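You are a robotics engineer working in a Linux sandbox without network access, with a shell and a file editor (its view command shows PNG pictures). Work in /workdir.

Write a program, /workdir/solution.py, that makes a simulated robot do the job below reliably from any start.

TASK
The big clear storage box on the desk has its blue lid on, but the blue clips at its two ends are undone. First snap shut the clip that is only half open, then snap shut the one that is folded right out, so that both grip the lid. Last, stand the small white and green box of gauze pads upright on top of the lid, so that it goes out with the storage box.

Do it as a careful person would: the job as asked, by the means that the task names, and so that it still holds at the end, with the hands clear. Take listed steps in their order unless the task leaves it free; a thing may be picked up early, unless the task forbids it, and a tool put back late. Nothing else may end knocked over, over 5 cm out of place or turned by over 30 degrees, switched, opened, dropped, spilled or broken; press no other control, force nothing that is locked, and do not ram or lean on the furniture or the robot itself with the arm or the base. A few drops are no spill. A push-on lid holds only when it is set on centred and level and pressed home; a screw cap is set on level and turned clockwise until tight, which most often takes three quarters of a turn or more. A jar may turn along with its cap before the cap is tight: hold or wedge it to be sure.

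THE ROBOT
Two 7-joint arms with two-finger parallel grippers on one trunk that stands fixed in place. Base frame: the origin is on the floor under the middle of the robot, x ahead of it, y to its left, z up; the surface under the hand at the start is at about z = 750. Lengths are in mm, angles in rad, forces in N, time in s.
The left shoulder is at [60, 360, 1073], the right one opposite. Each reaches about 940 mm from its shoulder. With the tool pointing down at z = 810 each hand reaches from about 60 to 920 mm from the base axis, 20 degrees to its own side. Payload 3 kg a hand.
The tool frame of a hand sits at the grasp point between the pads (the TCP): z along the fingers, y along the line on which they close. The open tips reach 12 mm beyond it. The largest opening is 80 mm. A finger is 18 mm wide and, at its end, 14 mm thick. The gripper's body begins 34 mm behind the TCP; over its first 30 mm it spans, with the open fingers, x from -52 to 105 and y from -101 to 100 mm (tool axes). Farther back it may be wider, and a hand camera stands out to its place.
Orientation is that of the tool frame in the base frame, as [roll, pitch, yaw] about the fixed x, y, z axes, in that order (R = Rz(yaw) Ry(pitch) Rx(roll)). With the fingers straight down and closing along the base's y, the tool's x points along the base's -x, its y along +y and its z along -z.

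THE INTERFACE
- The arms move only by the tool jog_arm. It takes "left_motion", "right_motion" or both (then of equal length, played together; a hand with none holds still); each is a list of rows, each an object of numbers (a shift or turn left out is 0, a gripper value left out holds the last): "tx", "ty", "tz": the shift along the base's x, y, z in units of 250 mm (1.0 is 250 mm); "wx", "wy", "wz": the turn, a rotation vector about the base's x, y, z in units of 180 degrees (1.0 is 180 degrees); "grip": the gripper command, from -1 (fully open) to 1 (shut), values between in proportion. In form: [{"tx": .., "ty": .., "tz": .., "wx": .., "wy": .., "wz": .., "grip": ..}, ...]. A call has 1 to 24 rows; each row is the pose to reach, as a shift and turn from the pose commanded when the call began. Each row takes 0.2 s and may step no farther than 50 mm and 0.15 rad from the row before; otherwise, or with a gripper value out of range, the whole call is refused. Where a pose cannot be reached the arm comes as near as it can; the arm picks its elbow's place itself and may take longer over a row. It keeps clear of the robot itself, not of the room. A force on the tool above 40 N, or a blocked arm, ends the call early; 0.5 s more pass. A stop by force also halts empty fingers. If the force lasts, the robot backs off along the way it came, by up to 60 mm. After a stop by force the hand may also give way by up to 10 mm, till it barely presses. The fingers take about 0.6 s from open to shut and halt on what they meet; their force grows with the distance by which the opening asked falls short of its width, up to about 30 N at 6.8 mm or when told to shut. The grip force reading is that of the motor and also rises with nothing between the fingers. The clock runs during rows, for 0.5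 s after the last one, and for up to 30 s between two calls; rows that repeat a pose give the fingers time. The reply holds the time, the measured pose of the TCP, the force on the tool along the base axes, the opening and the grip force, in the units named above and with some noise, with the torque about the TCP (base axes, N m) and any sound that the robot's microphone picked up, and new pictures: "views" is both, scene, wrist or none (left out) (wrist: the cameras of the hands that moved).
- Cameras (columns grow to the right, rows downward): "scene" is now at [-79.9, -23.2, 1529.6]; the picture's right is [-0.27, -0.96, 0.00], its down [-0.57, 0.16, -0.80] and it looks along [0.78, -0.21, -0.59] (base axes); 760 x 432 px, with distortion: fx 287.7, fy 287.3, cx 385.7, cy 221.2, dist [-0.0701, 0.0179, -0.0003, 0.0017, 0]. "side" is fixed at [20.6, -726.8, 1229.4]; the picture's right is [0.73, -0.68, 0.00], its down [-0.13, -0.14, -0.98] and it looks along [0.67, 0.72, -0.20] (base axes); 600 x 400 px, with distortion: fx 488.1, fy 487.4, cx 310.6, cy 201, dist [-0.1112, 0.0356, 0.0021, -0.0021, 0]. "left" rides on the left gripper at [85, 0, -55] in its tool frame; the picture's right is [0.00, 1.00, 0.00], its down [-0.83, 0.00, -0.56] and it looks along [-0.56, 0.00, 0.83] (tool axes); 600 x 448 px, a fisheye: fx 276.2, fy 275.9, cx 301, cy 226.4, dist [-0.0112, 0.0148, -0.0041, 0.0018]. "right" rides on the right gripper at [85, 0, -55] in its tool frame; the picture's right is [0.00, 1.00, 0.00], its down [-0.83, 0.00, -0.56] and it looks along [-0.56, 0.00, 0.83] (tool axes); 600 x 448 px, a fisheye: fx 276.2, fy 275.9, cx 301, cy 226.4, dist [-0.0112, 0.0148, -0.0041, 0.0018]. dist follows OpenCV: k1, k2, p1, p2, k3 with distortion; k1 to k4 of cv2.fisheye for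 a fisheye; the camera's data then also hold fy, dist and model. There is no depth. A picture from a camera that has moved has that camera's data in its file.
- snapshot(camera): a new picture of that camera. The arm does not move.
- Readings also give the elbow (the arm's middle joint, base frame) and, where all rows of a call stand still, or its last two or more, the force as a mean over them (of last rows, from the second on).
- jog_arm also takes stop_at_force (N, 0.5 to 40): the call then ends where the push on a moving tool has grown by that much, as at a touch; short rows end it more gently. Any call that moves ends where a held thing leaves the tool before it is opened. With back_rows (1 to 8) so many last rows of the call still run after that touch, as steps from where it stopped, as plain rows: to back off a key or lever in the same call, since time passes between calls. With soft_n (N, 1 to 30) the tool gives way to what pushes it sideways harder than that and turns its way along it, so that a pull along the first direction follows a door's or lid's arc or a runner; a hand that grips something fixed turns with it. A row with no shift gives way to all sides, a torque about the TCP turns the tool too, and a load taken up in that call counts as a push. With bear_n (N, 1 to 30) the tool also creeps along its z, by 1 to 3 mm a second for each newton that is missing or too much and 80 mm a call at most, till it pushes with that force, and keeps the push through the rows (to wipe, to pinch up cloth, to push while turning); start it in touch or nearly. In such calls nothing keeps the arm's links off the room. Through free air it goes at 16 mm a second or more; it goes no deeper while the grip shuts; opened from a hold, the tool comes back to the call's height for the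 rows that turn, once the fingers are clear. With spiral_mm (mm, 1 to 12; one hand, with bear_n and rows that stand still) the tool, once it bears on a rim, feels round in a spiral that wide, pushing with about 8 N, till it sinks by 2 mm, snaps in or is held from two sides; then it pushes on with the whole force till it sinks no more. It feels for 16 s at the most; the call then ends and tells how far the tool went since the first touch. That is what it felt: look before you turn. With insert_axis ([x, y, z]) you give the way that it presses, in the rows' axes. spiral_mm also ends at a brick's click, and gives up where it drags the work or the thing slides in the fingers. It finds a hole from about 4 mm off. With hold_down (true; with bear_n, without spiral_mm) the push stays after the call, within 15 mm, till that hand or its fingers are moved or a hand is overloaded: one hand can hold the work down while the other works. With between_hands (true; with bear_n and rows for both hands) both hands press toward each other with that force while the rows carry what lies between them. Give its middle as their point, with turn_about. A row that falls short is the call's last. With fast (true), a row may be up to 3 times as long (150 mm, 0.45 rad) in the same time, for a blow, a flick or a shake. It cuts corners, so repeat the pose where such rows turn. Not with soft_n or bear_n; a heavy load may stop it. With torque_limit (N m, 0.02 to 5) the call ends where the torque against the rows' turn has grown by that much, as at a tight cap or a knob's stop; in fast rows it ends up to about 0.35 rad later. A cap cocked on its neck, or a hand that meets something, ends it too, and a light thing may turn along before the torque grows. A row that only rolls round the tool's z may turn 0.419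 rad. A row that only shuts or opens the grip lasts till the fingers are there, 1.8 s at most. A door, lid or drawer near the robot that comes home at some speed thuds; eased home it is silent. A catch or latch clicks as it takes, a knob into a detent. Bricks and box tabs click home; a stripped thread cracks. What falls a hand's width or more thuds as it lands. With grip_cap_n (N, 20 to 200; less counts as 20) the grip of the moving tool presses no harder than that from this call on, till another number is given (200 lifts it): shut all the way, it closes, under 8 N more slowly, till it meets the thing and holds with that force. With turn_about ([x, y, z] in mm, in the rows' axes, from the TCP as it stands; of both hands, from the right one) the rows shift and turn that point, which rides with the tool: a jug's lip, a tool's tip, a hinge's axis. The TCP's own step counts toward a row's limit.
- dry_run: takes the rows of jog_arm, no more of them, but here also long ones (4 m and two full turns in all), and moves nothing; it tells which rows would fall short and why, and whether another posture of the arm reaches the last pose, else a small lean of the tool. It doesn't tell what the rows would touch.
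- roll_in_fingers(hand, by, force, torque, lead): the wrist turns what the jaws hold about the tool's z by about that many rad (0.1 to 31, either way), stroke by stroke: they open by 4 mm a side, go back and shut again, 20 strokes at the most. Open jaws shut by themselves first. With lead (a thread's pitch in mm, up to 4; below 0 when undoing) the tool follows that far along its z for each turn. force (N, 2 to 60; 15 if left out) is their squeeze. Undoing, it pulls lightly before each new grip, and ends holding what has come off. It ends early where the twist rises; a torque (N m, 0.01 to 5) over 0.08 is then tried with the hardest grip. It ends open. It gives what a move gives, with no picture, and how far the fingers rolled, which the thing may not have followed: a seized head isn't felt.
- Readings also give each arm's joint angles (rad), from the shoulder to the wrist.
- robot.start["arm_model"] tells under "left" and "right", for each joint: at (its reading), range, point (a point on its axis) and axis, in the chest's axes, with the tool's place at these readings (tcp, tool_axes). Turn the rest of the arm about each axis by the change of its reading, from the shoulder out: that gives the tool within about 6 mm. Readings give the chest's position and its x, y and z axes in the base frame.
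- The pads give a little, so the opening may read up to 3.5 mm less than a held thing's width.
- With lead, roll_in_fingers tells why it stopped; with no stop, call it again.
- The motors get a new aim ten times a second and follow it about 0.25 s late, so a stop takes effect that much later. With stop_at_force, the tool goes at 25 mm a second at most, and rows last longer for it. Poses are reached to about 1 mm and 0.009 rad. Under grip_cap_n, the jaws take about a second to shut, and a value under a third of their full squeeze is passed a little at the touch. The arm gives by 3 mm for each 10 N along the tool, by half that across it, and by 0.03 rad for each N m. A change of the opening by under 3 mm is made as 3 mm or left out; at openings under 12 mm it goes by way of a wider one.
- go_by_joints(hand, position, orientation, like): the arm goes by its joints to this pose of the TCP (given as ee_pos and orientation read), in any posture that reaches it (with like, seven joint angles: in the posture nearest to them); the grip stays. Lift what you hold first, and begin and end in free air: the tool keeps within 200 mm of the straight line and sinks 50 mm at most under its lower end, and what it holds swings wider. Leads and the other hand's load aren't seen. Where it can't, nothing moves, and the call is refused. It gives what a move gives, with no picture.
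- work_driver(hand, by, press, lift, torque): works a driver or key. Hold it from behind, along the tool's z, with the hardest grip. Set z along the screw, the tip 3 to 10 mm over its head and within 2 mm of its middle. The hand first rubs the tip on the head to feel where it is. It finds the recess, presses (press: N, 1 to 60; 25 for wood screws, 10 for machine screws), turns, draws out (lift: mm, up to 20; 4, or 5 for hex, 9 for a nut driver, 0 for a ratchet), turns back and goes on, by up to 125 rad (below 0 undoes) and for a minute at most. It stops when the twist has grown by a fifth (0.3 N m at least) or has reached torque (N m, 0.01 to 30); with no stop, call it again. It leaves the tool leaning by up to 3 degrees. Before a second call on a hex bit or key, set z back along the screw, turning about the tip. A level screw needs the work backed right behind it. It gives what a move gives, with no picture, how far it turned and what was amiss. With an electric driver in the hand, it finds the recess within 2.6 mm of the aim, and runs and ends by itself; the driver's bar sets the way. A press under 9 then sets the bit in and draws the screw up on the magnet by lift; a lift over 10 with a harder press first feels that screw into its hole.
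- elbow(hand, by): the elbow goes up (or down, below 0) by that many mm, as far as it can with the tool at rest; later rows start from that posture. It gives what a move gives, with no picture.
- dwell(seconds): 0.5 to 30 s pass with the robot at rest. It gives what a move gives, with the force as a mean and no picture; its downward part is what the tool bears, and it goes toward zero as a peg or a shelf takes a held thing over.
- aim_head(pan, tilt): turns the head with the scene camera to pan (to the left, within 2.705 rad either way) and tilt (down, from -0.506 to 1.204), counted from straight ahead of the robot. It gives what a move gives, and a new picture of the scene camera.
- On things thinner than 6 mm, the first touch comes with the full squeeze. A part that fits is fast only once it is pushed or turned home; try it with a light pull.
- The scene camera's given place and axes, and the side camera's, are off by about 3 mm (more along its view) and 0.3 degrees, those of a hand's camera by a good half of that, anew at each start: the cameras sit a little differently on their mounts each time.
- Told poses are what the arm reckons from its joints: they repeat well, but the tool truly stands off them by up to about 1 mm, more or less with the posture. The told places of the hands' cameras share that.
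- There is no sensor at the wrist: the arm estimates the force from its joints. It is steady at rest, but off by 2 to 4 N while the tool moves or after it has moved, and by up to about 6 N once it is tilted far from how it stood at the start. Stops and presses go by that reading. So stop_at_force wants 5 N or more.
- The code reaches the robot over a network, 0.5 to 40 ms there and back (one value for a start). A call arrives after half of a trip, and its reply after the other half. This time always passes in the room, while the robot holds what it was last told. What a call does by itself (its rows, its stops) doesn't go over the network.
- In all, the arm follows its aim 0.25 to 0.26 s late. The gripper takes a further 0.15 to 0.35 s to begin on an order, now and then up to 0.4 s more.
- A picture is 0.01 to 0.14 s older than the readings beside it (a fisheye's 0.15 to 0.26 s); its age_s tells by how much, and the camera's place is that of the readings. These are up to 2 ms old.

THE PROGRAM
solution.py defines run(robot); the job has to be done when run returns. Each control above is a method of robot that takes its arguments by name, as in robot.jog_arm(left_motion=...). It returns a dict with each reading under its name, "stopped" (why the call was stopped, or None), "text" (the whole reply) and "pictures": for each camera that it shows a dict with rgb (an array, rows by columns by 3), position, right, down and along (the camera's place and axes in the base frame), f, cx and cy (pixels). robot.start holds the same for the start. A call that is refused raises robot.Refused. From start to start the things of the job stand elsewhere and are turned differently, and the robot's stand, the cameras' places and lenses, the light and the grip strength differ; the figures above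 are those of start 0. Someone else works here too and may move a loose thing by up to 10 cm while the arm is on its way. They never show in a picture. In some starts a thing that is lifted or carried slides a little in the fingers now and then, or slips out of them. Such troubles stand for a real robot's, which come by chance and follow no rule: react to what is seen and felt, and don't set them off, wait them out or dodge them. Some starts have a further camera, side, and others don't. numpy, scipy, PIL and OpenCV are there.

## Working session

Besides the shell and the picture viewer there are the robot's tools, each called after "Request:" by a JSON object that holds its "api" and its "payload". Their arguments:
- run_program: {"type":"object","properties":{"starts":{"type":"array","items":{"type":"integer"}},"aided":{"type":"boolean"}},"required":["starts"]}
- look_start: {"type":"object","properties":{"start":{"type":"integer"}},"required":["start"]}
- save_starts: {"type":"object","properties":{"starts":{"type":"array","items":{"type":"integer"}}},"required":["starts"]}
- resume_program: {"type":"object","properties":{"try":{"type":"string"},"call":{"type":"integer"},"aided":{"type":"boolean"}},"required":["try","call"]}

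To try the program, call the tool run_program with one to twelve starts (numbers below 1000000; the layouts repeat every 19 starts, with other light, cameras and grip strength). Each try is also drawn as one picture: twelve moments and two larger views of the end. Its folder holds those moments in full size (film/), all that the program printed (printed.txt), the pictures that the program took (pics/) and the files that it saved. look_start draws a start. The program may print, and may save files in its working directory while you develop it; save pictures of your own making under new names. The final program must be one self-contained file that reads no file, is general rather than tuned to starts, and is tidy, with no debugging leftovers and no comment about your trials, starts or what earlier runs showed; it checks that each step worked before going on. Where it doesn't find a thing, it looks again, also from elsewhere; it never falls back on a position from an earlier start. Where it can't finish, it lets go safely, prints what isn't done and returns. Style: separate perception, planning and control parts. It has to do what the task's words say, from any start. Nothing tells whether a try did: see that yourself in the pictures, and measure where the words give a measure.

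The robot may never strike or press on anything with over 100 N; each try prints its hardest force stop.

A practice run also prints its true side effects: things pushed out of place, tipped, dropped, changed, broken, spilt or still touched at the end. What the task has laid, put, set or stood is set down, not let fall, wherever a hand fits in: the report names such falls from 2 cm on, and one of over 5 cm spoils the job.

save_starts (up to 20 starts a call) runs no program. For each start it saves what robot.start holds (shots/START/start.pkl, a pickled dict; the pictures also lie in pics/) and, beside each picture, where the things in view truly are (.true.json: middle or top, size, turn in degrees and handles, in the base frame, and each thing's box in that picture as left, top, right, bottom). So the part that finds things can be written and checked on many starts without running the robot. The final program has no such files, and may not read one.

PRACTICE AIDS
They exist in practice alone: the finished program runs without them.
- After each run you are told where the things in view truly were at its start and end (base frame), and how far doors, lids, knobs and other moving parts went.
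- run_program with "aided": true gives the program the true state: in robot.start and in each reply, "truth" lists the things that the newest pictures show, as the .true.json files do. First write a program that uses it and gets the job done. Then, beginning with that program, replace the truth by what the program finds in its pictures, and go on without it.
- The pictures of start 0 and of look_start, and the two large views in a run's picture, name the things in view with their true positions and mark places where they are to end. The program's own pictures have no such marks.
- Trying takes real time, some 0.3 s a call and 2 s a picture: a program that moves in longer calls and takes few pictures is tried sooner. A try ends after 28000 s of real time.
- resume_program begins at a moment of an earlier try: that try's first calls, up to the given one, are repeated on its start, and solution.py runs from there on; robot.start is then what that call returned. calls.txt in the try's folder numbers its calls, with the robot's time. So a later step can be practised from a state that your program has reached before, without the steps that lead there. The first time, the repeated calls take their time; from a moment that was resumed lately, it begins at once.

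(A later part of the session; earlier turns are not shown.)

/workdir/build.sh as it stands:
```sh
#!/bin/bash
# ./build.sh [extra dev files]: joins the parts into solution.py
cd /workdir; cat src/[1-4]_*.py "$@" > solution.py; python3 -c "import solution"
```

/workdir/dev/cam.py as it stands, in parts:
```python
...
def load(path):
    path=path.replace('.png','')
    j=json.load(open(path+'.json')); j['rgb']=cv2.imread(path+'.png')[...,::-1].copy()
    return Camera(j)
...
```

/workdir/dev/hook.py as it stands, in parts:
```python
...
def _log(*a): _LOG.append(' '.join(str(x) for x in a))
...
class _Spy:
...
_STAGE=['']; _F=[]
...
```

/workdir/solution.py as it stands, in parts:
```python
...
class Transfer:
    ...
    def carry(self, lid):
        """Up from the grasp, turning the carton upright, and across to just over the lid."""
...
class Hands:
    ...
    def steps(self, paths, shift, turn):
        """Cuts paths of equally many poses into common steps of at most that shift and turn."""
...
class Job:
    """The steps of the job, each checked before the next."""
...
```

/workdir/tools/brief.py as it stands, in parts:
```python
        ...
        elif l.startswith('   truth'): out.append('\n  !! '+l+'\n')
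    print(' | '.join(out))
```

Request:
{"api": "run_program", "payload": {"starts": [16,20,21,22,23,24,25,26,27,28,29,30], "aided": true}}

```text
start 16: the program ran to its end; ended at 120 s after 81 calls; force stops 1, the hardest at 40 N; side effects: none; picture: runs/012_start16/film.png
truly, at the start (base frame, mm): rear box clip middle [621.0, 268.0, 927.0], turned to 42.0 degrees (shut 0.0, open 80.0); front box clip middle [643.0, -337.0, 913.0], turned to 80.0 degrees (shut 0.0, open 80.0); box of gauze pads middle [699.0, 527.0, 802.0], turned -166.0 degrees; storage box lid middle [632.0, -29.0, 940.0], turned -178.0 degrees; storage box middle [632.0, -29.0, 837.0], turned -178.0 degrees
truly, at the end (base frame, mm): rear box clip middle [622.0, 248.0, 930.0], turned to -0.0 degrees (shut 0.0, open 80.0); front box clip middle [642.0, -306.0, 930.0], turned to -0.0 degrees (shut 0.0, open 80.0); box of gauze pads middle [631.0, -30.0, 1008.0], turned -51.0 degrees; storage box lid middle [632.0, -29.0, 940.0], turned -178.0 degrees
truly, parts that move: rear box clip turns from 0 (shut) to 80 (open) degrees: 42 at the start, -0 to 42 on the way, -0 at the end; front box clip turns from 0 (shut) to 80 (open) degrees: 80 at the start, 0 to 80 on the way, -0 at the end; sharps bin flap turns from 0 (shut) to 150 (open) degrees: 150 at the start, 150 to 150 on the way, 150 at the end; sticky roll turns from 0 (shut) to 360 (open) degrees: -0 at the start, -0 to -0 on the way, -0 at the end
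Done: both clips are shut and the gauze box stands on the lid.

start 20: the program ran to its end; ended at 86 s after 59 calls; force stops 0; side effects: none; picture: runs/012_start20/film.png
truly, at the start (base frame, mm): rear box clip middle [630.0, 197.0, 927.0], turned to 42.0 degrees (shut 0.0, open 80.0); front box clip middle [630.0, -408.0, 913.0], turned to 80.0 degrees (shut 0.0, open 80.0); box of gauze pads middle [592.0, 453.0, 802.0], turned 6.0 degrees; storage box lid middle [630.0, -100.0, 940.0], turned -180.0 degrees; storage box middle [630.0, -100.0, 837.0], turned -180.0 degrees; folded hand towel middle [630.0, -200.0, 782.0], turned 180.0 degrees
truly, at the end (base frame, mm): rear box clip middle [630.0, 177.0, 930.0], turned to -0.0 degrees (shut 0.0, open 80.0); front box clip middle [630.0, -377.0, 930.0], turned to -0.0 degrees (shut 0.0, open 80.0); box of gauze pads middle [630.0, -101.0, 1008.0], turned 6.0 degrees; storage box lid middle [630.0, -100.0, 940.0], turned 180.0 degrees; sharps bin flap middle [872.0, -564.0, 898.0], turned to 150.0 degrees (shut 0.0, open 150.0)
truly, parts that move: rear box clip turns from 0 (shut) to 80 (open) degrees: 42 at the start, -0 to 42 on the way, -0 at the end; front box clip turns from 0 (shut) to 80 (open) degrees: 80 at the start, -0 to 80 on the way, -0 at the end; sharps bin flap turns from 0 (shut) to 150 (open) degrees: 150 at the start, 150 to 150 on the way, 150 at the end; kitchen scale tare button slides from 0 (shut) to 2 (open) mm: -0 at the start, -0 to -0 on the way, -0 at the end; sticky roll turns from 0 (shut) to 360 (open) degrees: -0 at the start, -0 to -0 on the way, -0 at the end
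Done: both clips are shut and the gauze box stands on the lid.

start 21: the program ran to its end; ended at 82 s after 55 calls; force stops 0; side effects: none; picture: runs/012_start21/film.png
truly, at the start (base frame, mm): rear box clip middle [630.0, 297.0, 927.0], turned to 42.0 degrees (shut 0.0, open 80.0); front box clip middle [630.0, -308.0, 913.0], turned to 80.0 degrees (shut 0.0, open 80.0); box of gauze pads middle [595.0, 579.0, 802.0], turned 160.0 degrees; storage box lid middle [630.0, 0.0, 940.0], turned -180.0 degrees
truly, at the end (base frame, mm): rear box clip middle [630.0, 278.0, 930.0], turned to -0.0 degrees (shut 0.0, open 80.0); front box clip middle [630.0, -277.0, 930.0], turned to -0.0 degrees (shut 0.0, open 80.0); box of gauze pads middle [628.0, 0.0, 1008.0], turned 160.0 degrees; storage box lid middle [630.0, 0.0, 940.0], turned -180.0 degrees; sharps bin flap middle [872.0, -464.0, 898.0], turned to 150.0 degrees (shut 0.0, open 150.0)
truly, parts that move: rear box clip turns from 0 (shut) to 80 (open) degrees: 42 at the start, -0 to 42 on the way, -0 at the end; front box clip turns from 0 (shut) to 80 (open) degrees: 80 at the start, -0 to 80 on the way, -0 at the end; sharps bin flap turns from 0 (shut) to 150 (open) degrees: 150 at the start, 150 to 150 on the way, 150 at the end; kitchen scale tare button slides from 0 (shut) to 2 (open) mm: -0 at the start, -0 to -0 on the way, -0 at the end; sticky roll turns from 0 (shut) to 360 (open) degrees: -0 at the start, -0 to -0 on the way, -0 at the end
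Done: both clips are shut and the gauze box stands on the lid.

start 22: the program ran to its end; ended at 90 s after 66 calls; force stops 1, the hardest at 40 N; side effects: none; picture: runs/012_start22/film.png
truly, at the start (base frame, mm): rear box clip middle [529.0, 334.0, 927.0], turned to 42.0 degrees (shut 0.0, open 80.0); front box clip middle [603.0, -266.0, 913.0], turned to 80.0 degrees (shut 0.0, open 80.0); box of gauze pads middle [528.0, 503.0, 802.0], turned -64.0 degrees; storage box lid middle [565.0, 40.0, 940.0], turned -173.0 degrees; folded hand towel middle [577.0, -59.0, 782.0], turned -173.0 degrees; storage box middle [565.0, 40.0, 837.0], turned -173.0 degrees
truly, at the end (base frame, mm): rear box clip middle [531.0, 316.0, 930.0], turned to -0.0 degrees (shut 0.0, open 80.0); front box clip middle [599.0, -235.0, 930.0], turned to -0.0 degrees (shut 0.0, open 80.0); box of gauze pads middle [564.0, 40.0, 1008.0], turned -65.0 degrees; storage box lid middle [565.0, 40.0, 940.0], turned -173.0 degrees; sharps bin flap middle [872.0, -514.0, 898.0], turned to 150.0 degrees (shut 0.0, open 150.0)
truly, parts that move: rear box clip turns from 0 (shut) to 80 (open) degrees: 42 at the start, -0 to 42 on the way, -0 at the end; front box clip turns from 0 (shut) to 80 (open) degrees: 80 at the start, -0 to 80 on the way, -0 at the end; sharps bin flap turns from 0 (shut) to 150 (open) degrees: 150 at the start, 150 to 150 on the way, 150 at the end
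Done: both clips are shut and the gauze box stands on the lid.

start 23: the program ran to its end; ended at 148 s after 89 calls; force stops 1, the hardest at 40 N; side effects: none; picture: runs/012_start23/film.png
truly, at the start (base frame, mm): rear box clip middle [630.0, 247.0, 927.0], turned to 42.0 degrees (shut 0.0, open 80.0); front box clip middle [630.0, -358.0, 913.0], turned to 80.0 degrees (shut 0.0, open 80.0); box of gauze pads middle [562.0, 448.0, 802.0], turned -161.0 degrees; storage box lid middle [630.0, -50.0, 940.0], turned -180.0 degrees
truly, at the end (base frame, mm): rear box clip middle [630.0, 227.0, 930.0], turned to -0.0 degrees (shut 0.0, open 80.0); front box clip middle [630.0, -327.0, 930.0], turned to -0.0 degrees (shut 0.0, open 80.0); box of gauze pads middle [629.0, -50.0, 1008.0], turned 38.0 degrees; storage box lid middle [630.0, -50.0, 940.0], turned 180.0 degrees; sharps bin flap middle [872.0, -514.0, 898.0], turned to 150.0 degrees (shut 0.0, open 150.0)
truly, parts that move: rear box clip turns from 0 (shut) to 80 (open) degrees: 42 at the start, -0 to 42 on the way, -0 at the end; front box clip turns from 0 (shut) to 80 (open) degrees: 80 at the start, -0 to 80 on the way, -0 at the end; sharps bin flap turns from 0 (shut) to 150 (open) degrees: 150 at the start, 150 to 150 on the way, 150 at the end; kitchen scale tare button slides from 0 (shut) to 2 (open) mm: -0 at the start, -0 to -0 on the way, -0 at the end
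Done: both clips are shut and the gauze box stands on the lid.

start 24: the program ran to its end; ended at 102 s after 71 calls; force stops 0; side effects: none; picture: runs/012_start24/film.png
truly, at the start (base frame, mm): rear box clip middle [680.0, 247.0, 927.0], turned to 42.0 degrees (shut 0.0, open 80.0); front box clip middle [680.0, -358.0, 913.0], turned to 80.0 degrees (shut 0.0, open 80.0); box of gauze pads middle [603.0, 505.0, 802.0], turned 3.0 degrees; storage box lid middle [680.0, -50.0, 940.0], turned -180.0 degrees
truly, at the end (base frame, mm): rear box clip middle [680.0, 227.0, 930.0], turned to -0.0 degrees (shut 0.0, open 80.0); front box clip middle [680.0, -327.0, 930.0], turned to -0.0 degrees (shut 0.0, open 80.0); box of gauze pads middle [677.0, -51.0, 1008.0], turned 2.0 degrees; storage box lid middle [680.0, -50.0, 940.0], turned -180.0 degrees
truly, parts that move: rear box clip turns from 0 (shut) to 80 (open) degrees: 42 at the start, 0 to 42 on the way, -0 at the end; front box clip turns from 0 (shut) to 80 (open) degrees: 80 at the start, -0 to 80 on the way, -0 at the end; sharps bin flap turns from 0 (shut) to 150 (open) degrees: 150 at the start, 150 to 150 on the way, 150 at the end; kitchen scale tare button slides from 0 (shut) to 2 (open) mm: -0 at the start, -0 to -0 on the way, -0 at the end
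Done: both clips are shut and the gauze box stands on the lid.

start 25: the program ran to its end; ended at 85 s after 61 calls; force stops 1, the hardest at 40 N; side effects: none; picture: runs/012_start25/film.png
truly, at the start (base frame, mm): rear box clip middle [637.0, 335.0, 927.0], turned to 42.0 degrees (shut 0.0, open 80.0); front box clip middle [602.0, -269.0, 913.0], turned to 80.0 degrees (shut 0.0, open 80.0); box of gauze pads middle [568.0, 455.0, 802.0], turned -20.0 degrees; storage box lid middle [620.0, 39.0, 940.0], turned 177.0 degrees
truly, at the end (base frame, mm): rear box clip middle [636.0, 316.0, 930.0], turned to -0.0 degrees (shut 0.0, open 80.0); front box clip middle [604.0, -238.0, 930.0], turned to -0.0 degrees (shut 0.0, open 80.0); box of gauze pads middle [618.0, 40.0, 1008.0], turned -20.0 degrees; storage box lid middle [620.0, 39.0, 940.0], turned 177.0 degrees; sharps bin flap middle [872.0, -464.0, 898.0], turned to 150.0 degrees (shut 0.0, open 150.0)
truly, parts that move: rear box clip turns from 0 (shut) to 80 (open) degrees: 42 at the start, -0 to 42 on the way, -0 at the end; front box clip turns from 0 (shut) to 80 (open) degrees: 80 at the start, 0 to 80 on the way, -0 at the end; sharps bin flap turns from 0 (shut) to 150 (open) degrees: 150 at the start, 150 to 150 on the way, 150 at the end
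Done: both clips are shut and the gauze box stands on the lid.

start 26: the program ran to its end; ended at 90 s after 63 calls; force stops 1, the hardest at 40 N; side effects: none; picture: runs/012_start26/film.png
truly, at the start (base frame, mm): rear box clip middle [502.0, 359.0, 927.0], turned to 42.0 degrees (shut 0.0, open 80.0); front box clip middle [696.0, -214.0, 913.0], turned to 80.0 degrees (shut 0.0, open 80.0); box of gauze pads middle [529.0, 615.0, 802.0], turned 21.0 degrees; storage box lid middle [597.0, 78.0, 940.0], turned -161.0 degrees; storage box middle [597.0, 78.0, 837.0], turned -161.0 degrees; folded hand towel middle [629.0, -17.0, 782.0], turned -161.0 degrees; folded hand towel middle [565.0, 173.0, 782.0], turned -161.0 degrees; jar lid middle [924.0, -103.0, 871.0], turned 90.0 degrees
truly, at the end (base frame, mm): rear box clip middle [508.0, 341.0, 930.0], turned to -0.0 degrees (shut 0.0, open 80.0); front box clip middle [686.0, -185.0, 930.0], turned to -0.0 degrees (shut 0.0, open 80.0); box of gauze pads middle [599.0, 79.0, 1008.0], turned 21.0 degrees; storage box lid middle [597.0, 78.0, 940.0], turned -161.0 degrees; sharps bin flap middle [872.0, -514.0, 898.0], turned to 150.0 degrees (shut 0.0, open 150.0)
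truly, parts that move: rear box clip turns from 0 (shut) to 80 (open) degrees: 42 at the start, 0 to 42 on the way, -0 at the end; front box clip turns from 0 (shut) to 80 (open) degrees: 80 at the start, -0 to 80 on the way, -0 at the end; sharps bin flap turns from 0 (shut) to 150 (open) degrees: 150 at the start, 150 to 150 on the way, 150 at the end
Done: both clips are shut and the gauze box stands on the lid.

start 27: the program ran to its end; ended at 88 s after 59 calls; force stops 2, the hardest at 40 N; side effects: none; picture: runs/012_start27/film.png
truly, at the start (base frame, mm): rear box clip middle [630.0, 197.0, 927.0], turned to 42.0 degrees (shut 0.0, open 80.0); front box clip middle [630.0, -408.0, 913.0], turned to 80.0 degrees (shut 0.0, open 80.0); box of gauze pads middle [611.0, 427.0, 802.0], turned 44.0 degrees; storage box lid middle [630.0, -100.0, 940.0], turned -180.0 degrees; storage box middle [630.0, -100.0, 837.0], turned -180.0 degrees; folded hand towel middle [630.0, -200.0, 782.0], turned 180.0 degrees
truly, at the end (base frame, mm): rear box clip middle [630.0, 177.0, 930.0], turned to -0.0 degrees (shut 0.0, open 80.0); front box clip middle [630.0, -377.0, 930.0], turned to -0.0 degrees (shut 0.0, open 80.0); box of gauze pads middle [630.0, -99.0, 1008.0], turned 45.0 degrees; storage box lid middle [630.0, -100.0, 940.0], turned -180.0 degrees; sharps bin flap middle [872.0, -564.0, 898.0], turned to 150.0 degrees (shut 0.0, open 150.0)
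truly, parts that move: rear box clip turns from 0 (shut) to 80 (open) degrees: 42 at the start, -0 to 42 on the way, -0 at the end; front box clip turns from 0 (shut) to 80 (open) degrees: 80 at the start, 0 to 80 on the way, -0 at the end; sharps bin flap turns from 0 (shut) to 150 (open) degrees: 150 at the start, 150 to 150 on the way, 150 at the end; kitchen scale tare button slides from 0 (shut) to 2 (open) mm: -0 at the start, -0 to -0 on the way, -0 at the end; sticky roll turns from 0 (shut) to 360 (open) degrees: -0 at the start, -0 to -0 on the way, -0 at the end
Done: both clips are shut and the gauze box stands on the lid.

start 28: the program ran to its end; ended at 88 s after 63 calls; force stops 0; side effects: none; picture: runs/012_start28/film.png
truly, at the start (base frame, mm): rear box clip middle [539.0, 334.0, 927.0], turned to 42.0 degrees (shut 0.0, open 80.0); front box clip middle [676.0, -255.0, 913.0], turned to 80.0 degrees (shut 0.0, open 80.0); box of gauze pads middle [612.0, 624.0, 802.0], turned -30.0 degrees; storage box lid middle [606.0, 45.0, 940.0], turned -167.0 degrees
truly, at the end (base frame, mm): rear box clip middle [543.0, 315.0, 930.0], turned to -0.0 degrees (shut 0.0, open 80.0); front box clip middle [669.0, -225.0, 930.0], turned to -0.0 degrees (shut 0.0, open 80.0); box of gauze pads middle [607.0, 46.0, 1008.0], turned -30.0 degrees; storage box lid middle [606.0, 45.0, 940.0], turned -167.0 degrees; sharps bin flap middle [872.0, -464.0, 898.0], turned to 150.0 degrees (shut 0.0, open 150.0)
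truly, parts that move: rear box clip turns from 0 (shut) to 80 (open) degrees: 42 at the start, -0 to 42 on the way, -0 at the end; front box clip turns from 0 (shut) to 80 (open) degrees: 80 at the start, -0 to 80 on the way, -0 at the end; sharps bin flap turns from 0 (shut) to 150 (open) degrees: 150 at the start, 150 to 150 on the way, 150 at the end; sticky roll turns from 0 (shut) to 360 (open) degrees: -0 at the start, -0 to -0 on the way, -0 at the end
Done: both clips are shut and the gauze box stands on the lid.

start 29: the program ran to its end; ended at 92 s after 57 calls; force stops 0; side effects: none; picture: runs/012_start29/film.png
truly, at the start (base frame, mm): rear box clip middle [555.0, 217.0, 927.0], turned to 42.0 degrees (shut 0.0, open 80.0); front box clip middle [547.0, -388.0, 913.0], turned to 80.0 degrees (shut 0.0, open 80.0); box of gauze pads middle [425.0, 438.0, 802.0], turned 63.0 degrees; storage box lid middle [551.0, -80.0, 940.0], turned 179.0 degrees
truly, at the end (base frame, mm): rear box clip middle [555.0, 197.0, 930.0], turned to -0.0 degrees (shut 0.0, open 80.0); front box clip middle [547.0, -357.0, 930.0], turned to -0.0 degrees (shut 0.0, open 80.0); box of gauze pads middle [552.0, -80.0, 1008.0], turned 62.0 degrees; storage box lid middle [551.0, -80.0, 940.0], turned 179.0 degrees; sharps bin flap middle [822.0, -564.0, 898.0], turned to 150.0 degrees (shut 0.0, open 150.0)
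truly, parts that move: rear box clip turns from 0 (shut) to 80 (open) degrees: 42 at the start, 0 to 42 on the way, -0 at the end; front box clip turns from 0 (shut) to 80 (open) degrees: 80 at the start, -0 to 80 on the way, -0 at the end; sharps bin flap turns from 0 (shut) to 150 (open) degrees: 150 at the start, 150 to 150 on the way, 150 at the end
Done: both clips are shut and the gauze box stands on the lid.

start 30: the program ran to its end; ended at 92 s after 65 calls; force stops 1, the hardest at 40 N; side effects: none; picture: runs/012_start30/film.png
truly, at the start (base frame, mm): rear box clip middle [530.0, 224.0, 927.0], turned to 42.0 degrees (shut 0.0, open 80.0); front box clip middle [616.0, -375.0, 913.0], turned to 80.0 degrees (shut 0.0, open 80.0); box of gauze pads middle [605.0, 301.0, 802.0], turned 85.0 degrees; storage box lid middle [572.0, -70.0, 940.0], turned -172.0 degrees
truly, at the end (base frame, mm): rear box clip middle [533.0, 204.0, 930.0], turned to -0.0 degrees (shut 0.0, open 80.0); front box clip middle [612.0, -345.0, 930.0], turned to -0.0 degrees (shut 0.0, open 80.0); box of gauze pads middle [571.0, -71.0, 1008.0], turned 85.0 degrees; storage box lid middle [572.0, -70.0, 940.0], turned -172.0 degrees; sharps bin flap middle [822.0, -564.0, 898.0], turned to 150.0 degrees (shut 0.0, open 150.0)
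truly, parts that move: rear box clip turns from 0 (shut) to 80 (open) degrees: 42 at the start, -0 to 42 on the way, -0 at the end; front box clip turns from 0 (shut) to 80 (open) degrees: 80 at the start, -0 to 80 on the way, -0 at the end; sharps bin flap turns from 0 (shut) to 150 (open) degrees: 150 at the start, 150 to 150 on the way, 150 at the end
Done: both clips are shut and the gauze box stands on the lid.
```

```bash
cd /workdir && python3 tools/brief.py 012
```

```text
== 012_start16
ang [40.0, 79.0] | lid[0.3, 3.4, -0.2] | push True, 9, peak, [-4.1, 6.5, 11.2] | ang [-2.0] | lid[1.3, -2.2, 0.3] | push True, 9, peak, [-3.9, -2.3, 14.9] | ang [-2.0] | C fo1.50/si0.75 | C fo1.60/he0.66 | left, (26.0), [0.0, 0.0, 28.5], [14.4, 0.0, 14.4, 0.0]) | refit [-0.4, -0.0, 0.5] -0 1.41 | refit [-0.7, 0.6, 0.5] -0 1.52 | 
  !!    truth change 54 set_on_lid box of gauze pads [611.0, 488.0, 786.0] -60.0 90
 | 
  !!    call 54 t 69.6 left [696.5, 519.7, 1066.5] [-0.7, 1.9, -0.4] 6.3 stopped in row 11 (left hand): the held thing left the tool; t [heard: thud]
 | 
  !! set_on_lid call 56 False
 | C si1.15/si1.00 | C si1.32/si0.98 | left, (26.0), [-10.0, 0.0, 22.5], [30.6, -15.0, 128.4, 75.0]) | refit [0.3, -0.5, 0.0] -89 1.22 | refit [0.6, -0.1, 0.0] -89 1.29 | 
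  !!    truth change 71 set_on_lid box of gauze pads [606.0, 358.0, 1046.0] -125.0 68
 | lowerTrue, dz -0.8, [[631.0, -30.0, 1008.0], 0]) | C fo1.46/he0.67
== 012_start20
ang [39.0, 77.0] | lid[4.1, 0.3, -0.7] | push True, 7, peak, [-0.8, 4.5, 8.3] | ang [-3.0] | lid[5.7, -2.6, 0.3] | push True, 7, peak, [-2.5, -3.9, 8.6] | ang [-3.0] | C fo1.56/fa0.73 | C fo1.57/he0.65 | left, (26.0), [0.0, 0.0, 28.5], [6.1, 0.0, 6.1, 0.0]) | refit [-1.7, 0.3, 0.5] 0 1.36 | refit [0.7, -0.5, 0.5] 1 1.48 | lowerTrue, dz 0.2, [[630.0, -101.0, 1008.0], 0]) | C fo1.46/fo0.88
== 012_start21
ang [31.0, 69.0] | lid[-0.8, 1.1, 0.0] | push True, 6, peak, [-3.0, 1.0, 5.4] | ang [-2.0] | lid[4.1, -1.9, 0.4] | push True, 6, peak, [-1.6, -2.9, 5.5] | ang [-2.0] | C fo1.45/he0.81 | C fo1.57/he0.59 | left, (26.0), [0.0, 0.0, 28.5], [-20.1, 0.0, -20.1, 0.0]) | refit [-0.6, 1.3, 0.5] -0 1.41 | refit [0.1, 2.1, 0.5] -1 1.51 | lowerTrue, dz 0.3, [[628.0, 0.0, 1008.0], 0]) | C fo1.53/fo0.82
== 012_start22
ang [35.0, 77.0] | lid[-0.9, -1.1, -0.1] | push True, 9, peak, [-5.5, 4.5, 16.8] | ang [-2.0] | lid[4.3, -1.4, 0.2] | push True, 8, peak, [-4.1, -4.0, 12.8] | ang [-1.0] | C fo1.47/si0.92 | C fo1.49/he0.63 | left, (26.0), [0.0, 0.0, 28.5], [-64.5, 0.0, -64.5, 0.0]) | refit [2.7, 1.1, 0.5] -0 1.38 | refit [-0.9, 0.6, 0.5] 0 1.32 | lowerTrue, dz 0.3, [[564.0, 39.0, 1008.0], 0]) | C fo1.41/he0.76
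== 012_start23
ang [34.0, 78.0] | lid[-2.6, 2.9, -0.5] | push True, 8, peak, [-1.5, 4.0, 8.9] | ang [-2.0] | lid[4.8, -1.7, 0.3] | push True, 7, peak, [-4.3, 0.9, 8.2] | ang [-1.0] | C fo1.55/si0.67 | C fo1.61/he1.00 | left, (26.0), [0.0, 0.0, 28.5], [19.5, 0.0, 19.5, 0.0]) | refit [2.1, -0.9, 0.5] -0 1.35 | refit [1.9, -1.4, 0.5] -0 1.51 | 
  !!    truth change 49 set_on_lid box of gauze pads [538.0, 509.0, 763.0] -160.0 90
 | 
  !!    call 49 t 68.8 left [570.9, 398.3, 1065.6] [0.5, 0.0, -1.2] 4.8 stopped in row 13 (left hand): the held thing left the tool; t [heard: thud]
 | 
  !! set_on_lid call 51 False
 | C fa1.80/fa1.24 | C fa1.77/fa1.22 | left, (72.0), [-10.0, 0.0, 4.9], [-69.9, -15.0, 128.4, 75.0]) | refit [-1.1, 0.8, 0.0] -1 1.66 | refit [-1.3, 0.4, 0.0] 0 1.73 | 
  !!    call 66 t 99.1 left [541.7, 482.1, 1050.0] [1.9, 0.2, -0.6] 48.5 stopped in row 15 (left hand): the held thing left the tool; t [heard: thud]
 | 
  !! set_on_lid call 68 False
 | C fa1.79/fa1.24 | left, (72.0), [-10.0, 0.0, 4.9], [-57.5, -15.0, 128.4, 75.0]) | refit [-1.9, 1.6, 0.0] -0 1.73 | refit [-1.5, 1.4, 0.0] -0 1.76 | 
  !!    truth change 79 set_on_lid box of gauze pads [568.0, 336.0, 1041.0] -88.0 61
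 | lowerTrue, dz -0.8, [[629.0, -50.0, 1008.0], 0]) | C fo1.42/he0.75
== 012_start24
ang [34.0, 76.0] | lid[1.0, -0.7, -0.4] | push True, 5, peak, [1.0, 1.0, 3.6] | ang [-2.0] | lid[7.4, -0.1, 0.1] | push True, 7, peak, [-1.9, -4.4, 9.0] | ang [-2.0] | C fo1.54/fo0.63 | C fo1.57/fo0.70 | left, (26.0), [0.0, 0.0, 28.5], [2.5, 0.0, 2.5, 0.0]) | refit [0.8, -1.6, 0.5] 0 1.43 | refit [0.3, -2.1, 0.5] -0 1.51 | 
  !!    call 48 t 62.3 left [602.7, 503.4, 910.3] [1.0, -0.5, -1.2] 0.0 stopped in row 4 (left hand): the held thing left the tool; th []
 | 
  !! set_on_lid call 50 False
 | C fo1.49/he0.61 | left, (26.0), [0.0, 0.0, 28.5], [1.9, 0.0, 1.9, 0.0]) | refit [1.6, -2.6, 0.5] 1 1.32 | refit [0.7, -3.0, 0.5] -0 1.44 | lowerTrue, dz 12.2, [[677.0, -51.0, 1008.0], 0]) | 
  !!    call 67 t 95.0 left [702.2, 33.3, 1207.2] [0.4, 0.3, 0.2] 80.0  [left hand out of reach, approached as far as the arm can: row 4 (row 4: the arm is stretched; short by 10.0 mm and 0.0 rad)]
 | C fo1.36/fo0.68
== 012_start25
ang [33.0, 78.0] | lid[-2.5, 3.0, -0.0] | push True, 8, peak, [-4.0, 2.8, 10.5] | ang [-3.0] | lid[3.9, -2.8, -0.1] | push True, 8, peak, [-4.9, -5.9, 13.5] | ang [-1.0] | C fo1.46/si0.68 | C fo1.43/fo0.55 | left, (26.0), [-20.0, -0.0, 28.5], [-20.1, 0.0, -20.1, 0.0]) | refit [-1.2, -0.2, 0.5] -1 0.80 | refit [-0.1, -0.3, 0.5] -1 1.21 | lowerTrue, dz 0.7, [[618.0, 40.0, 1008.0], 0]) | C fo1.53/fo0.74
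== 012_start26
ang [35.0, 76.0] | lid[1.1, 0.5, -0.2] | push True, 9, peak, [-5.3, 5.0, 16.0] | ang [-3.0] | lid[6.1, -1.3, 0.4] | push True, 9, peak, [-2.9, -5.0, 12.6] | ang [-2.0] | C fo1.36/he0.71 | C fo1.53/he0.67 | left, (26.0), [0.0, 0.0, 28.5], [21.4, 0.0, 21.4, 0.0]) | refit [-4.8, -1.0, 0.5] 0 1.41 | refit [-3.7, -0.9, 0.5] 0 1.48 | lowerTrue, dz -0.4, [[599.0, 79.0, 1008.0], 0]) | C fo1.54/fo0.79
== 012_start27
ang [33.0, 77.0] | lid[3.7, 1.2, -0.3] | push True, 7, peak, [-1.3, 2.9, 9.4] | ang [-2.0] | lid[7.1, -1.1, 0.4] | push True, 7, peak, [-2.8, -3.4, 9.0] | ang [-2.0] | C fo1.37/fa0.83 | C fo1.39/he0.79 | left, (26.0), [0.0, 0.0, 28.5], [45.0, 0.0, 45.0, 0.0]) | refit [2.7, -0.6, 0.5] 1 1.44 | refit [1.6, -1.6, 0.5] 1 1.38 | lowerTrue, dz 0.1, [[630.0, -99.0, 1008.0], 0]) | C fo1.40/he0.76
== 012_start28
ang [37.0, 80.0] | lid[5.1, 2.0, -0.0] | push True, 8, peak, [-2.6, 4.0, 9.5] | ang [-2.0] | lid[6.2, -2.6, 1.5] | push True, 8, peak, [-2.6, -3.3, 9.1] | ang [-2.0] | C fo1.45/he1.02 | C fo1.39/he0.56 | left, (26.0), [0.0, 0.0, 28.5], [-30.0, 0.0, -30.0, 0.0]) | refit [-1.5, -1.7, 0.5] 1 1.45 | refit [-1.1, -1.4, 0.5] 0 1.40 | lowerTrue, dz 0.0, [[607.0, 46.0, 1008.0], 0]) | C fo1.33/he0.68
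== 012_start29
ang [32.0, 73.0] | lid[4.2, -0.6, -0.3] | push True, 5, peak, [-0.8, 2.1, 2.9] | ang [-2.0] | lid[-0.2, -4.7, -0.2] | push True, 7, peak, [-2.8, 0.7, 9.8] | ang [-2.0] | C fo1.48/fo0.79 | C fo1.45/he0.76 | left, (26.0), [0.0, 0.0, 28.5], [-117.5, 0.0, -117.5, 0.0]) | refit [-0.3, 1.7, 0.5] 0 1.38 | refit [-1.5, -1.6, 0.5] 3 1.23 | lowerTrue, dz 0.6, [[552.0, -80.0, 1008.0], 0]) | C fo1.42/he0.84
== 012_start30
ang [37.0, 78.0] | lid[0.9, 2.5, -0.1] | push True, 8, peak, [-4.3, 1.1, 9.3] | ang [-2.0] | lid[3.6, -1.1, 0.9] | push True, 10, peak, [-1.8, -5.9, 13.8] | ang [-2.0] | C fo1.33/he0.75 | C fo1.39/he0.61 | left, (26.0), [0.0, 0.0, 28.5], [-95.1, 0.0, -95.1, 0.0]) | refit [3.4, 0.6, 0.5] -1 1.34 | refit [0.3, 1.3, 0.5] -1 1.32 | lowerTrue, dz 0.2, [[571.0, -71.0, 1008.0], 0]) | C fo1.39/he0.79
```

```bash
cd /workdir && cp solution.py dev/sol_012_hook.py && python3 - <<'E'
import json,glob
for f in glob.glob('shots/15/pics/*scene.true.json'):
    for t in json.load(open(f))['things']: print({k:v for k,v in t.items() if k not in('box',)})
E
cat > dev/drop.py <<'E'

# ---- dev: lets the carton fall on purpose, to practise the recovery
_DROPS=[3]; _RANGE=(0.15,0.9)
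_jog0=_Spy.__getattr__
def _ga(s,name):
    g=_jog0(s,name)
    if name!='jog_arm': return g
    def h(**kw):
        key=[k for k in kw if k.endswith('_motion')][0]
        if _STAGE[-1]=='set_on_lid' and _PLAN and len(kw[key])>6:
            rows=kw[key]
            if _PLAN[0]>=len(rows): _PLAN[0]-=len(rows); return g(**kw)
            k=_PLAN.pop(); rows=[dict(r,grip=-1.0) if i>=k else r for i,r in enumerate(rows[:k+4])]
            r=dict(g(**{**kw,key:rows})); r['stopped']='the held thing left the tool'
            _log('   truth dropped at',r[key[:-6]+'ee_pos'],_T['box of gauze pads']['centre'],_T['box of gauze pads']['tilt'])
            return r
        return g(**kw)
    return h
_Spy.__getattr__=_ga; _PLAN=[]
_sol=Job.set_on_lid
def _sol2(self,hand,tr):
    _PLAN.clear()
    if _DROPS[0]>0:
        _DROPS[0]-=1
        n=len(self.hands.steps({hand:tr.carry(self.lid)},25.0,0.12))
        rng=np.random.default_rng(int(abs(tr.grasp[0]*1000))%100000)
        _PLAN.append(max(int(n*rng.uniform(*_RANGE))-3,1))
    return _sol(self,hand,tr)
Job.set_on_lid=_sol2
E
./build.sh dev/hook.py dev/drop.py
python3 - <<'E'
p='/workdir/tools/brief.py'; s=open(p).read()
s=s.replace("    print(' | '.join(out))","    if len(sys.argv)>2: out=[o for o in out if not o.startswith(('push','ang','lid','refit')) and 'set_on_lid call' not in o]\n    print(' | '.join(out).replace('\\n | \\n','\\n').replace('box of gauze pads','').replace('.0,',',').replace('.0]',']'))")
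open(p,'w').write(s)
E
```

```text
{'name': 'rear box clip', 'centre': [672.0, 281.0, 927.0], 'handles': [[673.0, 295.0, 924.0]], 'moves': 'turns', 'axis': [-1.0, 0.07, 0.0], 'pivot': [671.0, 268.0, 903.0], 'now': 42.0, 'shut_open': [0.0, 80.0]}
{'name': 'front box clip', 'centre': [630.0, -322.0, 913.0], 'handles': [[629.0, -332.0, 902.0]], 'moves': 'turns', 'axis': [1.0, -0.07, 0.0], 'pivot': [631.0, -297.0, 903.0], 'now': 80.0, 'shut_open': [0.0, 80.0]}
{'name': 'box of gauze pads', 'centre': [513.0, 319.0, 802.0], 'size': [72.0, 26.0, 105.0], 'yaw': 165.0, 'tilt': 0, 'foot_top_z': [750.0, 855.0]}
{'name': 'storage box lid', 'centre': [651.0, -15.0, 940.0], 'size': [359.0, 566.0, 30.0], 'yaw': 176.0, 'tilt': 0, 'foot_top_z': [925.0, 955.0]}
{'name': 'folded hand towel', 'centre': [658.0, 85.0, 782.0], 'size': [238.0, 176.0, 55.0], 'yaw': 176.0, 'tilt': 0, 'foot_top_z': [745.0, 818.0]}
```

Request:
{"api": "run_program", "payload": {"starts": [3,6,10,11,13,14,15,17], "aided": true}}

```text
start 3: the program ran to its end; ended at 108 s after 76 calls; force stops 0; side effects: gauze box tipped; gauze box was dropped, not set down; box of gauze pads was let fall 14 cm into its place; picture: runs/013_start3/film.png
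truly, at the start (base frame, mm): rear box clip middle [529.0, 335.0, 927.0], turned to 42.0 degrees (shut 0.0, open 80.0); front box clip middle [603.0, -266.0, 913.0], turned to 80.0 degrees (shut 0.0, open 80.0); box of gauze pads middle [528.0, 503.0, 802.0], turned -64.0 degrees; storage box lid middle [565.0, 40.0, 940.0], turned -173.0 degrees; folded hand towel middle [577.0, -59.0, 782.0], turned -173.0 degrees; storage box middle [565.0, 40.0, 837.0], turned -173.0 degrees; jar lid middle [924.0, -103.0, 871.0], turned 90.0 degrees
truly, at the end (base frame, mm): rear box clip middle [531.0, 315.0, 930.0], turned to 0.0 degrees (shut 0.0, open 80.0); front box clip middle [599.0, -235.0, 930.0], turned to -0.0 degrees (shut 0.0, open 80.0); box of gauze pads middle [621.0, 468.0, 763.0], turned -129.0 degrees; storage box lid middle [565.0, 40.0, 940.0], turned -173.0 degrees; sharps bin flap middle [872.0, -514.0, 898.0], turned to 150.0 degrees (shut 0.0, open 150.0)
truly, parts that move: rear box clip turns from 0 (shut) to 80 (open) degrees: 42 at the start, -0 to 42 on the way, 0 at the end; front box clip turns from 0 (shut) to 80 (open) degrees: 80 at the start, -0 to 80 on the way, -0 at the end; sharps bin flap turns from 0 (shut) to 150 (open) degrees: 150 at the start, 150 to 150 on the way, 150 at the end; sticky roll turns from 0 (shut) to 360 (open) degrees: -0 at the start, -0 to -0 on the way, -0 at the end
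Stopped, as the hand cannot get at the gauze box. Not done: stand the gauze box on the lid.

start 6: the program ran to its end; ended at 104 s after 77 calls; force stops 1, the hardest at 40 N; side effects: gauze box tipped; picture: runs/013_start6/film.png
truly, at the start (base frame, mm): rear box clip middle [638.0, 335.0, 927.0], turned to 42.0 degrees (shut 0.0, open 80.0); front box clip middle [602.0, -269.0, 913.0], turned to 80.0 degrees (shut 0.0, open 80.0); box of gauze pads middle [568.0, 455.0, 802.0], turned -20.0 degrees; storage box lid middle [620.0, 39.0, 940.0], turned 177.0 degrees; folded hand towel middle [626.0, 139.0, 782.0], turned 177.0 degrees; storage box middle [620.0, 39.0, 837.0], turned 177.0 degrees
truly, at the end (base frame, mm): rear box clip middle [637.0, 316.0, 930.0], turned to 0.0 degrees (shut 0.0, open 80.0); front box clip middle [604.0, -238.0, 930.0], turned to -0.0 degrees (shut 0.0, open 80.0); box of gauze pads middle [504.0, 407.0, 763.0], turned -19.0 degrees; storage box lid middle [620.0, 39.0, 940.0], turned 177.0 degrees; sharps bin flap middle [872.0, -464.0, 898.0], turned to 150.0 degrees (shut 0.0, open 150.0)
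truly, parts that move: rear box clip turns from 0 (shut) to 80 (open) degrees: 42 at the start, 0 to 42 on the way, 0 at the end; front box clip turns from 0 (shut) to 80 (open) degrees: 80 at the start, -0 to 80 on the way, -0 at the end; sharps bin flap turns from 0 (shut) to 150 (open) degrees: 150 at the start, 150 to 150 on the way, 150 at the end
Stopped, as the hand cannot get at the gauze box. Not done: stand the gauze box on the lid.

start 10: the program ran to its end; ended at 120 s after 82 calls; force stops 0; side effects: gauze box tipped; gauze box was dropped, not set down; box of gauze pads was let fall 26 cm into its place; picture: runs/013_start10/film.png
truly, at the start (base frame, mm): rear box clip middle [555.0, 217.0, 927.0], turned to 42.0 degrees (shut 0.0, open 80.0); front box clip middle [547.0, -388.0, 913.0], turned to 80.0 degrees (shut 0.0, open 80.0); box of gauze pads middle [425.0, 438.0, 802.0], turned 63.0 degrees; storage box lid middle [551.0, -80.0, 940.0], turned 179.0 degrees
truly, at the end (base frame, mm): rear box clip middle [555.0, 197.0, 930.0], turned to -0.0 degrees (shut 0.0, open 80.0); front box clip middle [547.0, -357.0, 930.0], turned to -0.0 degrees (shut 0.0, open 80.0); box of gauze pads middle [522.0, 272.0, 763.0], turned 64.0 degrees; storage box lid middle [551.0, -80.0, 940.0], turned 179.0 degrees; sharps bin flap middle [822.0, -564.0, 898.0], turned to 150.0 degrees (shut 0.0, open 150.0)
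truly, parts that move: rear box clip turns from 0 (shut) to 80 (open) degrees: 42 at the start, -0 to 42 on the way, -0 at the end; front box clip turns from 0 (shut) to 80 (open) degrees: 80 at the start, -0 to 80 on the way, -0 at the end; sharps bin flap turns from 0 (shut) to 150 (open) degrees: 150 at the start, 150 to 150 on the way, 150 at the end
Stopped, as the hand cannot get at the gauze box. Not done: stand the gauze box on the lid.

start 11: the program ran to its end; ended at 190 s after 114 calls; force stops 1, the hardest at 40 N; side effects: none; picture: runs/013_start11/film.png
truly, at the start (base frame, mm): rear box clip middle [530.0, 224.0, 927.0], turned to 42.0 degrees (shut 0.0, open 80.0); front box clip middle [616.0, -375.0, 913.0], turned to 80.0 degrees (shut 0.0, open 80.0); box of gauze pads middle [605.0, 301.0, 802.0], turned 85.0 degrees; storage box lid middle [572.0, -70.0, 940.0], turned -172.0 degrees; storage box middle [572.0, -70.0, 837.0], turned -172.0 degrees; folded hand towel middle [586.0, -169.0, 782.0], turned -172.0 degrees
truly, at the end (base frame, mm): rear box clip middle [532.0, 205.0, 930.0], turned to -0.0 degrees (shut 0.0, open 80.0); front box clip middle [612.0, -344.0, 930.0], turned to -0.0 degrees (shut 0.0, open 80.0); box of gauze pads middle [572.0, -73.0, 1008.0], turned 87.0 degrees; storage box lid middle [572.0, -70.0, 940.0], turned -172.0 degrees; sharps bin flap middle [822.0, -564.0, 898.0], turned to 150.0 degrees (shut 0.0, open 150.0)
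truly, parts that move: rear box clip turns from 0 (shut) to 80 (open) degrees: 42 at the start, -0 to 42 on the way, -0 at the end; front box clip turns from 0 (shut) to 80 (open) degrees: 80 at the start, 0 to 80 on the way, -0 at the end; sharps bin flap turns from 0 (shut) to 150 (open) degrees: 150 at the start, 150 to 150 on the way, 150 at the end; kitchen scale tare button slides from 0 (shut) to 2 (open) mm: -0 at the start, -0 to -0 on the way, -0 at the end
Done: both clips are shut and the gauze box stands on the lid.

start 13: the program ran to its end; ended at 227 s after 144 calls; force stops 1, the hardest at 40 N; side effects: none; picture: runs/013_start13/film.png
truly, at the start (base frame, mm): rear box clip middle [630.0, 197.0, 927.0], turned to 42.0 degrees (shut 0.0, open 80.0); front box clip middle [630.0, -408.0, 913.0], turned to 80.0 degrees (shut 0.0, open 80.0); box of gauze pads middle [460.0, 228.0, 802.0], turned -50.0 degrees; storage box lid middle [630.0, -100.0, 940.0], turned -180.0 degrees
truly, at the end (base frame, mm): rear box clip middle [630.0, 177.0, 930.0], turned to -0.0 degrees (shut 0.0, open 80.0); front box clip middle [630.0, -377.0, 930.0], turned to -0.0 degrees (shut 0.0, open 80.0); box of gauze pads middle [628.0, -100.0, 1008.0], turned -141.0 degrees; storage box lid middle [630.0, -100.0, 940.0], turned -180.0 degrees; sharps bin flap middle [872.0, -564.0, 898.0], turned to 150.0 degrees (shut 0.0, open 150.0)
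truly, parts that move: rear box clip turns from 0 (shut) to 80 (open) degrees: 42 at the start, -0 to 42 on the way, -0 at the end; front box clip turns from 0 (shut) to 80 (open) degrees: 80 at the start, 0 to 80 on the way, -0 at the end; sharps bin flap turns from 0 (shut) to 150 (open) degrees: 150 at the start, 150 to 150 on the way, 150 at the end; kitchen scale tare button slides from 0 (shut) to 2 (open) mm: -0 at the start, -0 to -0 on the way, -0 at the end
Done: both clips are shut and the gauze box stands on the lid.

start 14: the program ran to its end; ended at 185 s after 113 calls; force stops 2, the hardest at 40 N; side effects: gauze box tipped; gauze box was dropped, not set down; box of gauze pads was let fall 27 cm into its place; picture: runs/013_start14/film.png
truly, at the start (base frame, mm): rear box clip middle [523.0, 293.0, 927.0], turned to 42.0 degrees (shut 0.0, open 80.0); front box clip middle [593.0, -308.0, 913.0], turned to 80.0 degrees (shut 0.0, open 80.0); box of gauze pads middle [577.0, 450.0, 802.0], turned -95.0 degrees; storage box lid middle [557.0, -2.0, 940.0], turned -173.0 degrees; storage box middle [557.0, -2.0, 837.0], turned -173.0 degrees; folded hand towel middle [569.0, -101.0, 782.0], turned -173.0 degrees
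truly, at the end (base frame, mm): rear box clip middle [525.0, 274.0, 930.0], turned to -0.0 degrees (shut 0.0, open 80.0); front box clip middle [589.0, -277.0, 930.0], turned to 0.0 degrees (shut 0.0, open 80.0); box of gauze pads middle [678.0, 376.0, 763.0], turned -57.0 degrees; storage box lid middle [557.0, -2.0, 940.0], turned -173.0 degrees; sharps bin flap middle [822.0, -514.0, 898.0], turned to 150.0 degrees (shut 0.0, open 150.0)
truly, parts that move: rear box clip turns from 0 (shut) to 80 (open) degrees: 42 at the start, 0 to 42 on the way, -0 at the end; front box clip turns from 0 (shut) to 80 (open) degrees: 80 at the start, -0 to 80 on the way, 0 at the end; sharps bin flap turns from 0 (shut) to 150 (open) degrees: 150 at the start, 150 to 150 on the way, 150 at the end; sticky roll turns from 0 (shut) to 360 (open) degrees: -0 at the start, -0 to -0 on the way, -0 at the end; left mouse button slides from 0 (shut) to 1 (open) mm: -0 at the start, -0 to -0 on the way, -0 at the end
Stopped, as the hand cannot get at the gauze box. Not done: stand the gauze box on the lid.

start 15: the program ran to its end; ended at 81 s after 60 calls; force stops 1, the hardest at 40 N; side effects: gauze box was dropped, not set down; box of gauze pads was let fall 23 cm into its place; picture: runs/013_start15/film.png
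truly, at the start (base frame, mm): rear box clip middle [672.0, 281.0, 927.0], turned to 42.0 degrees (shut 0.0, open 80.0); front box clip middle [630.0, -322.0, 913.0], turned to 80.0 degrees (shut 0.0, open 80.0); box of gauze pads middle [513.0, 319.0, 802.0], turned 165.0 degrees; storage box lid middle [651.0, -15.0, 940.0], turned 176.0 degrees; folded hand towel middle [658.0, 85.0, 782.0], turned 176.0 degrees
truly, at the end (base frame, mm): rear box clip middle [670.0, 262.0, 930.0], turned to -0.0 degrees (shut 0.0, open 80.0); front box clip middle [632.0, -292.0, 930.0], turned to -0.0 degrees (shut 0.0, open 80.0); box of gauze pads middle [527.0, 292.0, 802.0], turned 169.0 degrees; storage box lid middle [651.0, -15.0, 940.0], turned 176.0 degrees; sharps bin flap middle [872.0, -514.0, 898.0], turned to 150.0 degrees (shut 0.0, open 150.0)
truly, parts that move: rear box clip turns from 0 (shut) to 80 (open) degrees: 42 at the start, 0 to 42 on the way, -0 at the end; front box clip turns from 0 (shut) to 80 (open) degrees: 80 at the start, -0 to 80 on the way, -0 at the end; sharps bin flap turns from 0 (shut) to 150 (open) degrees: 150 at the start, 150 to 150 on the way, 150 at the end
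Stopped, as the hand cannot get at the gauze box. Not done: stand the gauze box on the lid.

start 17: the program ran to its end; ended at 179 s after 114 calls; force stops 2, the hardest at 40 N; side effects: box of gauze pads was let fall 4 cm into its place; picture: runs/013_start17/film.png
truly, at the start (base frame, mm): rear box clip middle [507.0, 165.0, 927.0], turned to 42.0 degrees (shut 0.0, open 80.0); front box clip middle [562.0, -437.0, 913.0], turned to 80.0 degrees (shut 0.0, open 80.0); box of gauze pads middle [540.0, 450.0, 802.0], turned 144.0 degrees; storage box lid middle [534.0, -130.0, 940.0], turned -175.0 degrees; storage box middle [534.0, -130.0, 837.0], turned -175.0 degrees; folded hand towel middle [543.0, -230.0, 782.0], turned -175.0 degrees
truly, at the end (base frame, mm): rear box clip middle [508.0, 146.0, 930.0], turned to -0.0 degrees (shut 0.0, open 80.0); front box clip middle [560.0, -406.0, 930.0], turned to -0.0 degrees (shut 0.0, open 80.0); box of gauze pads middle [536.0, 147.0, 993.0], turned 143.0 degrees; storage box lid middle [534.0, -130.0, 940.0], turned -175.0 degrees; sharps bin flap middle [822.0, -564.0, 898.0], turned to 150.0 degrees (shut 0.0, open 150.0); folded hand towel middle [543.0, -230.0, 782.0], turned -175.0 degrees
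truly, parts that move: rear box clip turns from 0 (shut) to 80 (open) degrees: 42 at the start, 0 to 42 on the way, -0 at the end; front box clip turns from 0 (shut) to 80 (open) degrees: 80 at the start, 0 to 80 on the way, -0 at the end; sharps bin flap turns from 0 (shut) to 150 (open) degrees: 150 at the start, 150 to 150 on the way, 150 at the end; kitchen scale tare button slides from 0 (shut) to 2 (open) mm: -0 at the start, -0 to -0 on the way, -0 at the end; left mouse button slides from 0 (shut) to 1 (open) mm: -0 at the start, -0 to -0 on the way, -0 at the end; sticky roll turns from 0 (shut) to 360 (open) degrees: -0 at the start, -0 to -0 on the way, -0 at the end
Stopped, as the gauze box was not found. Not done: stand the gauze box on the lid.
```

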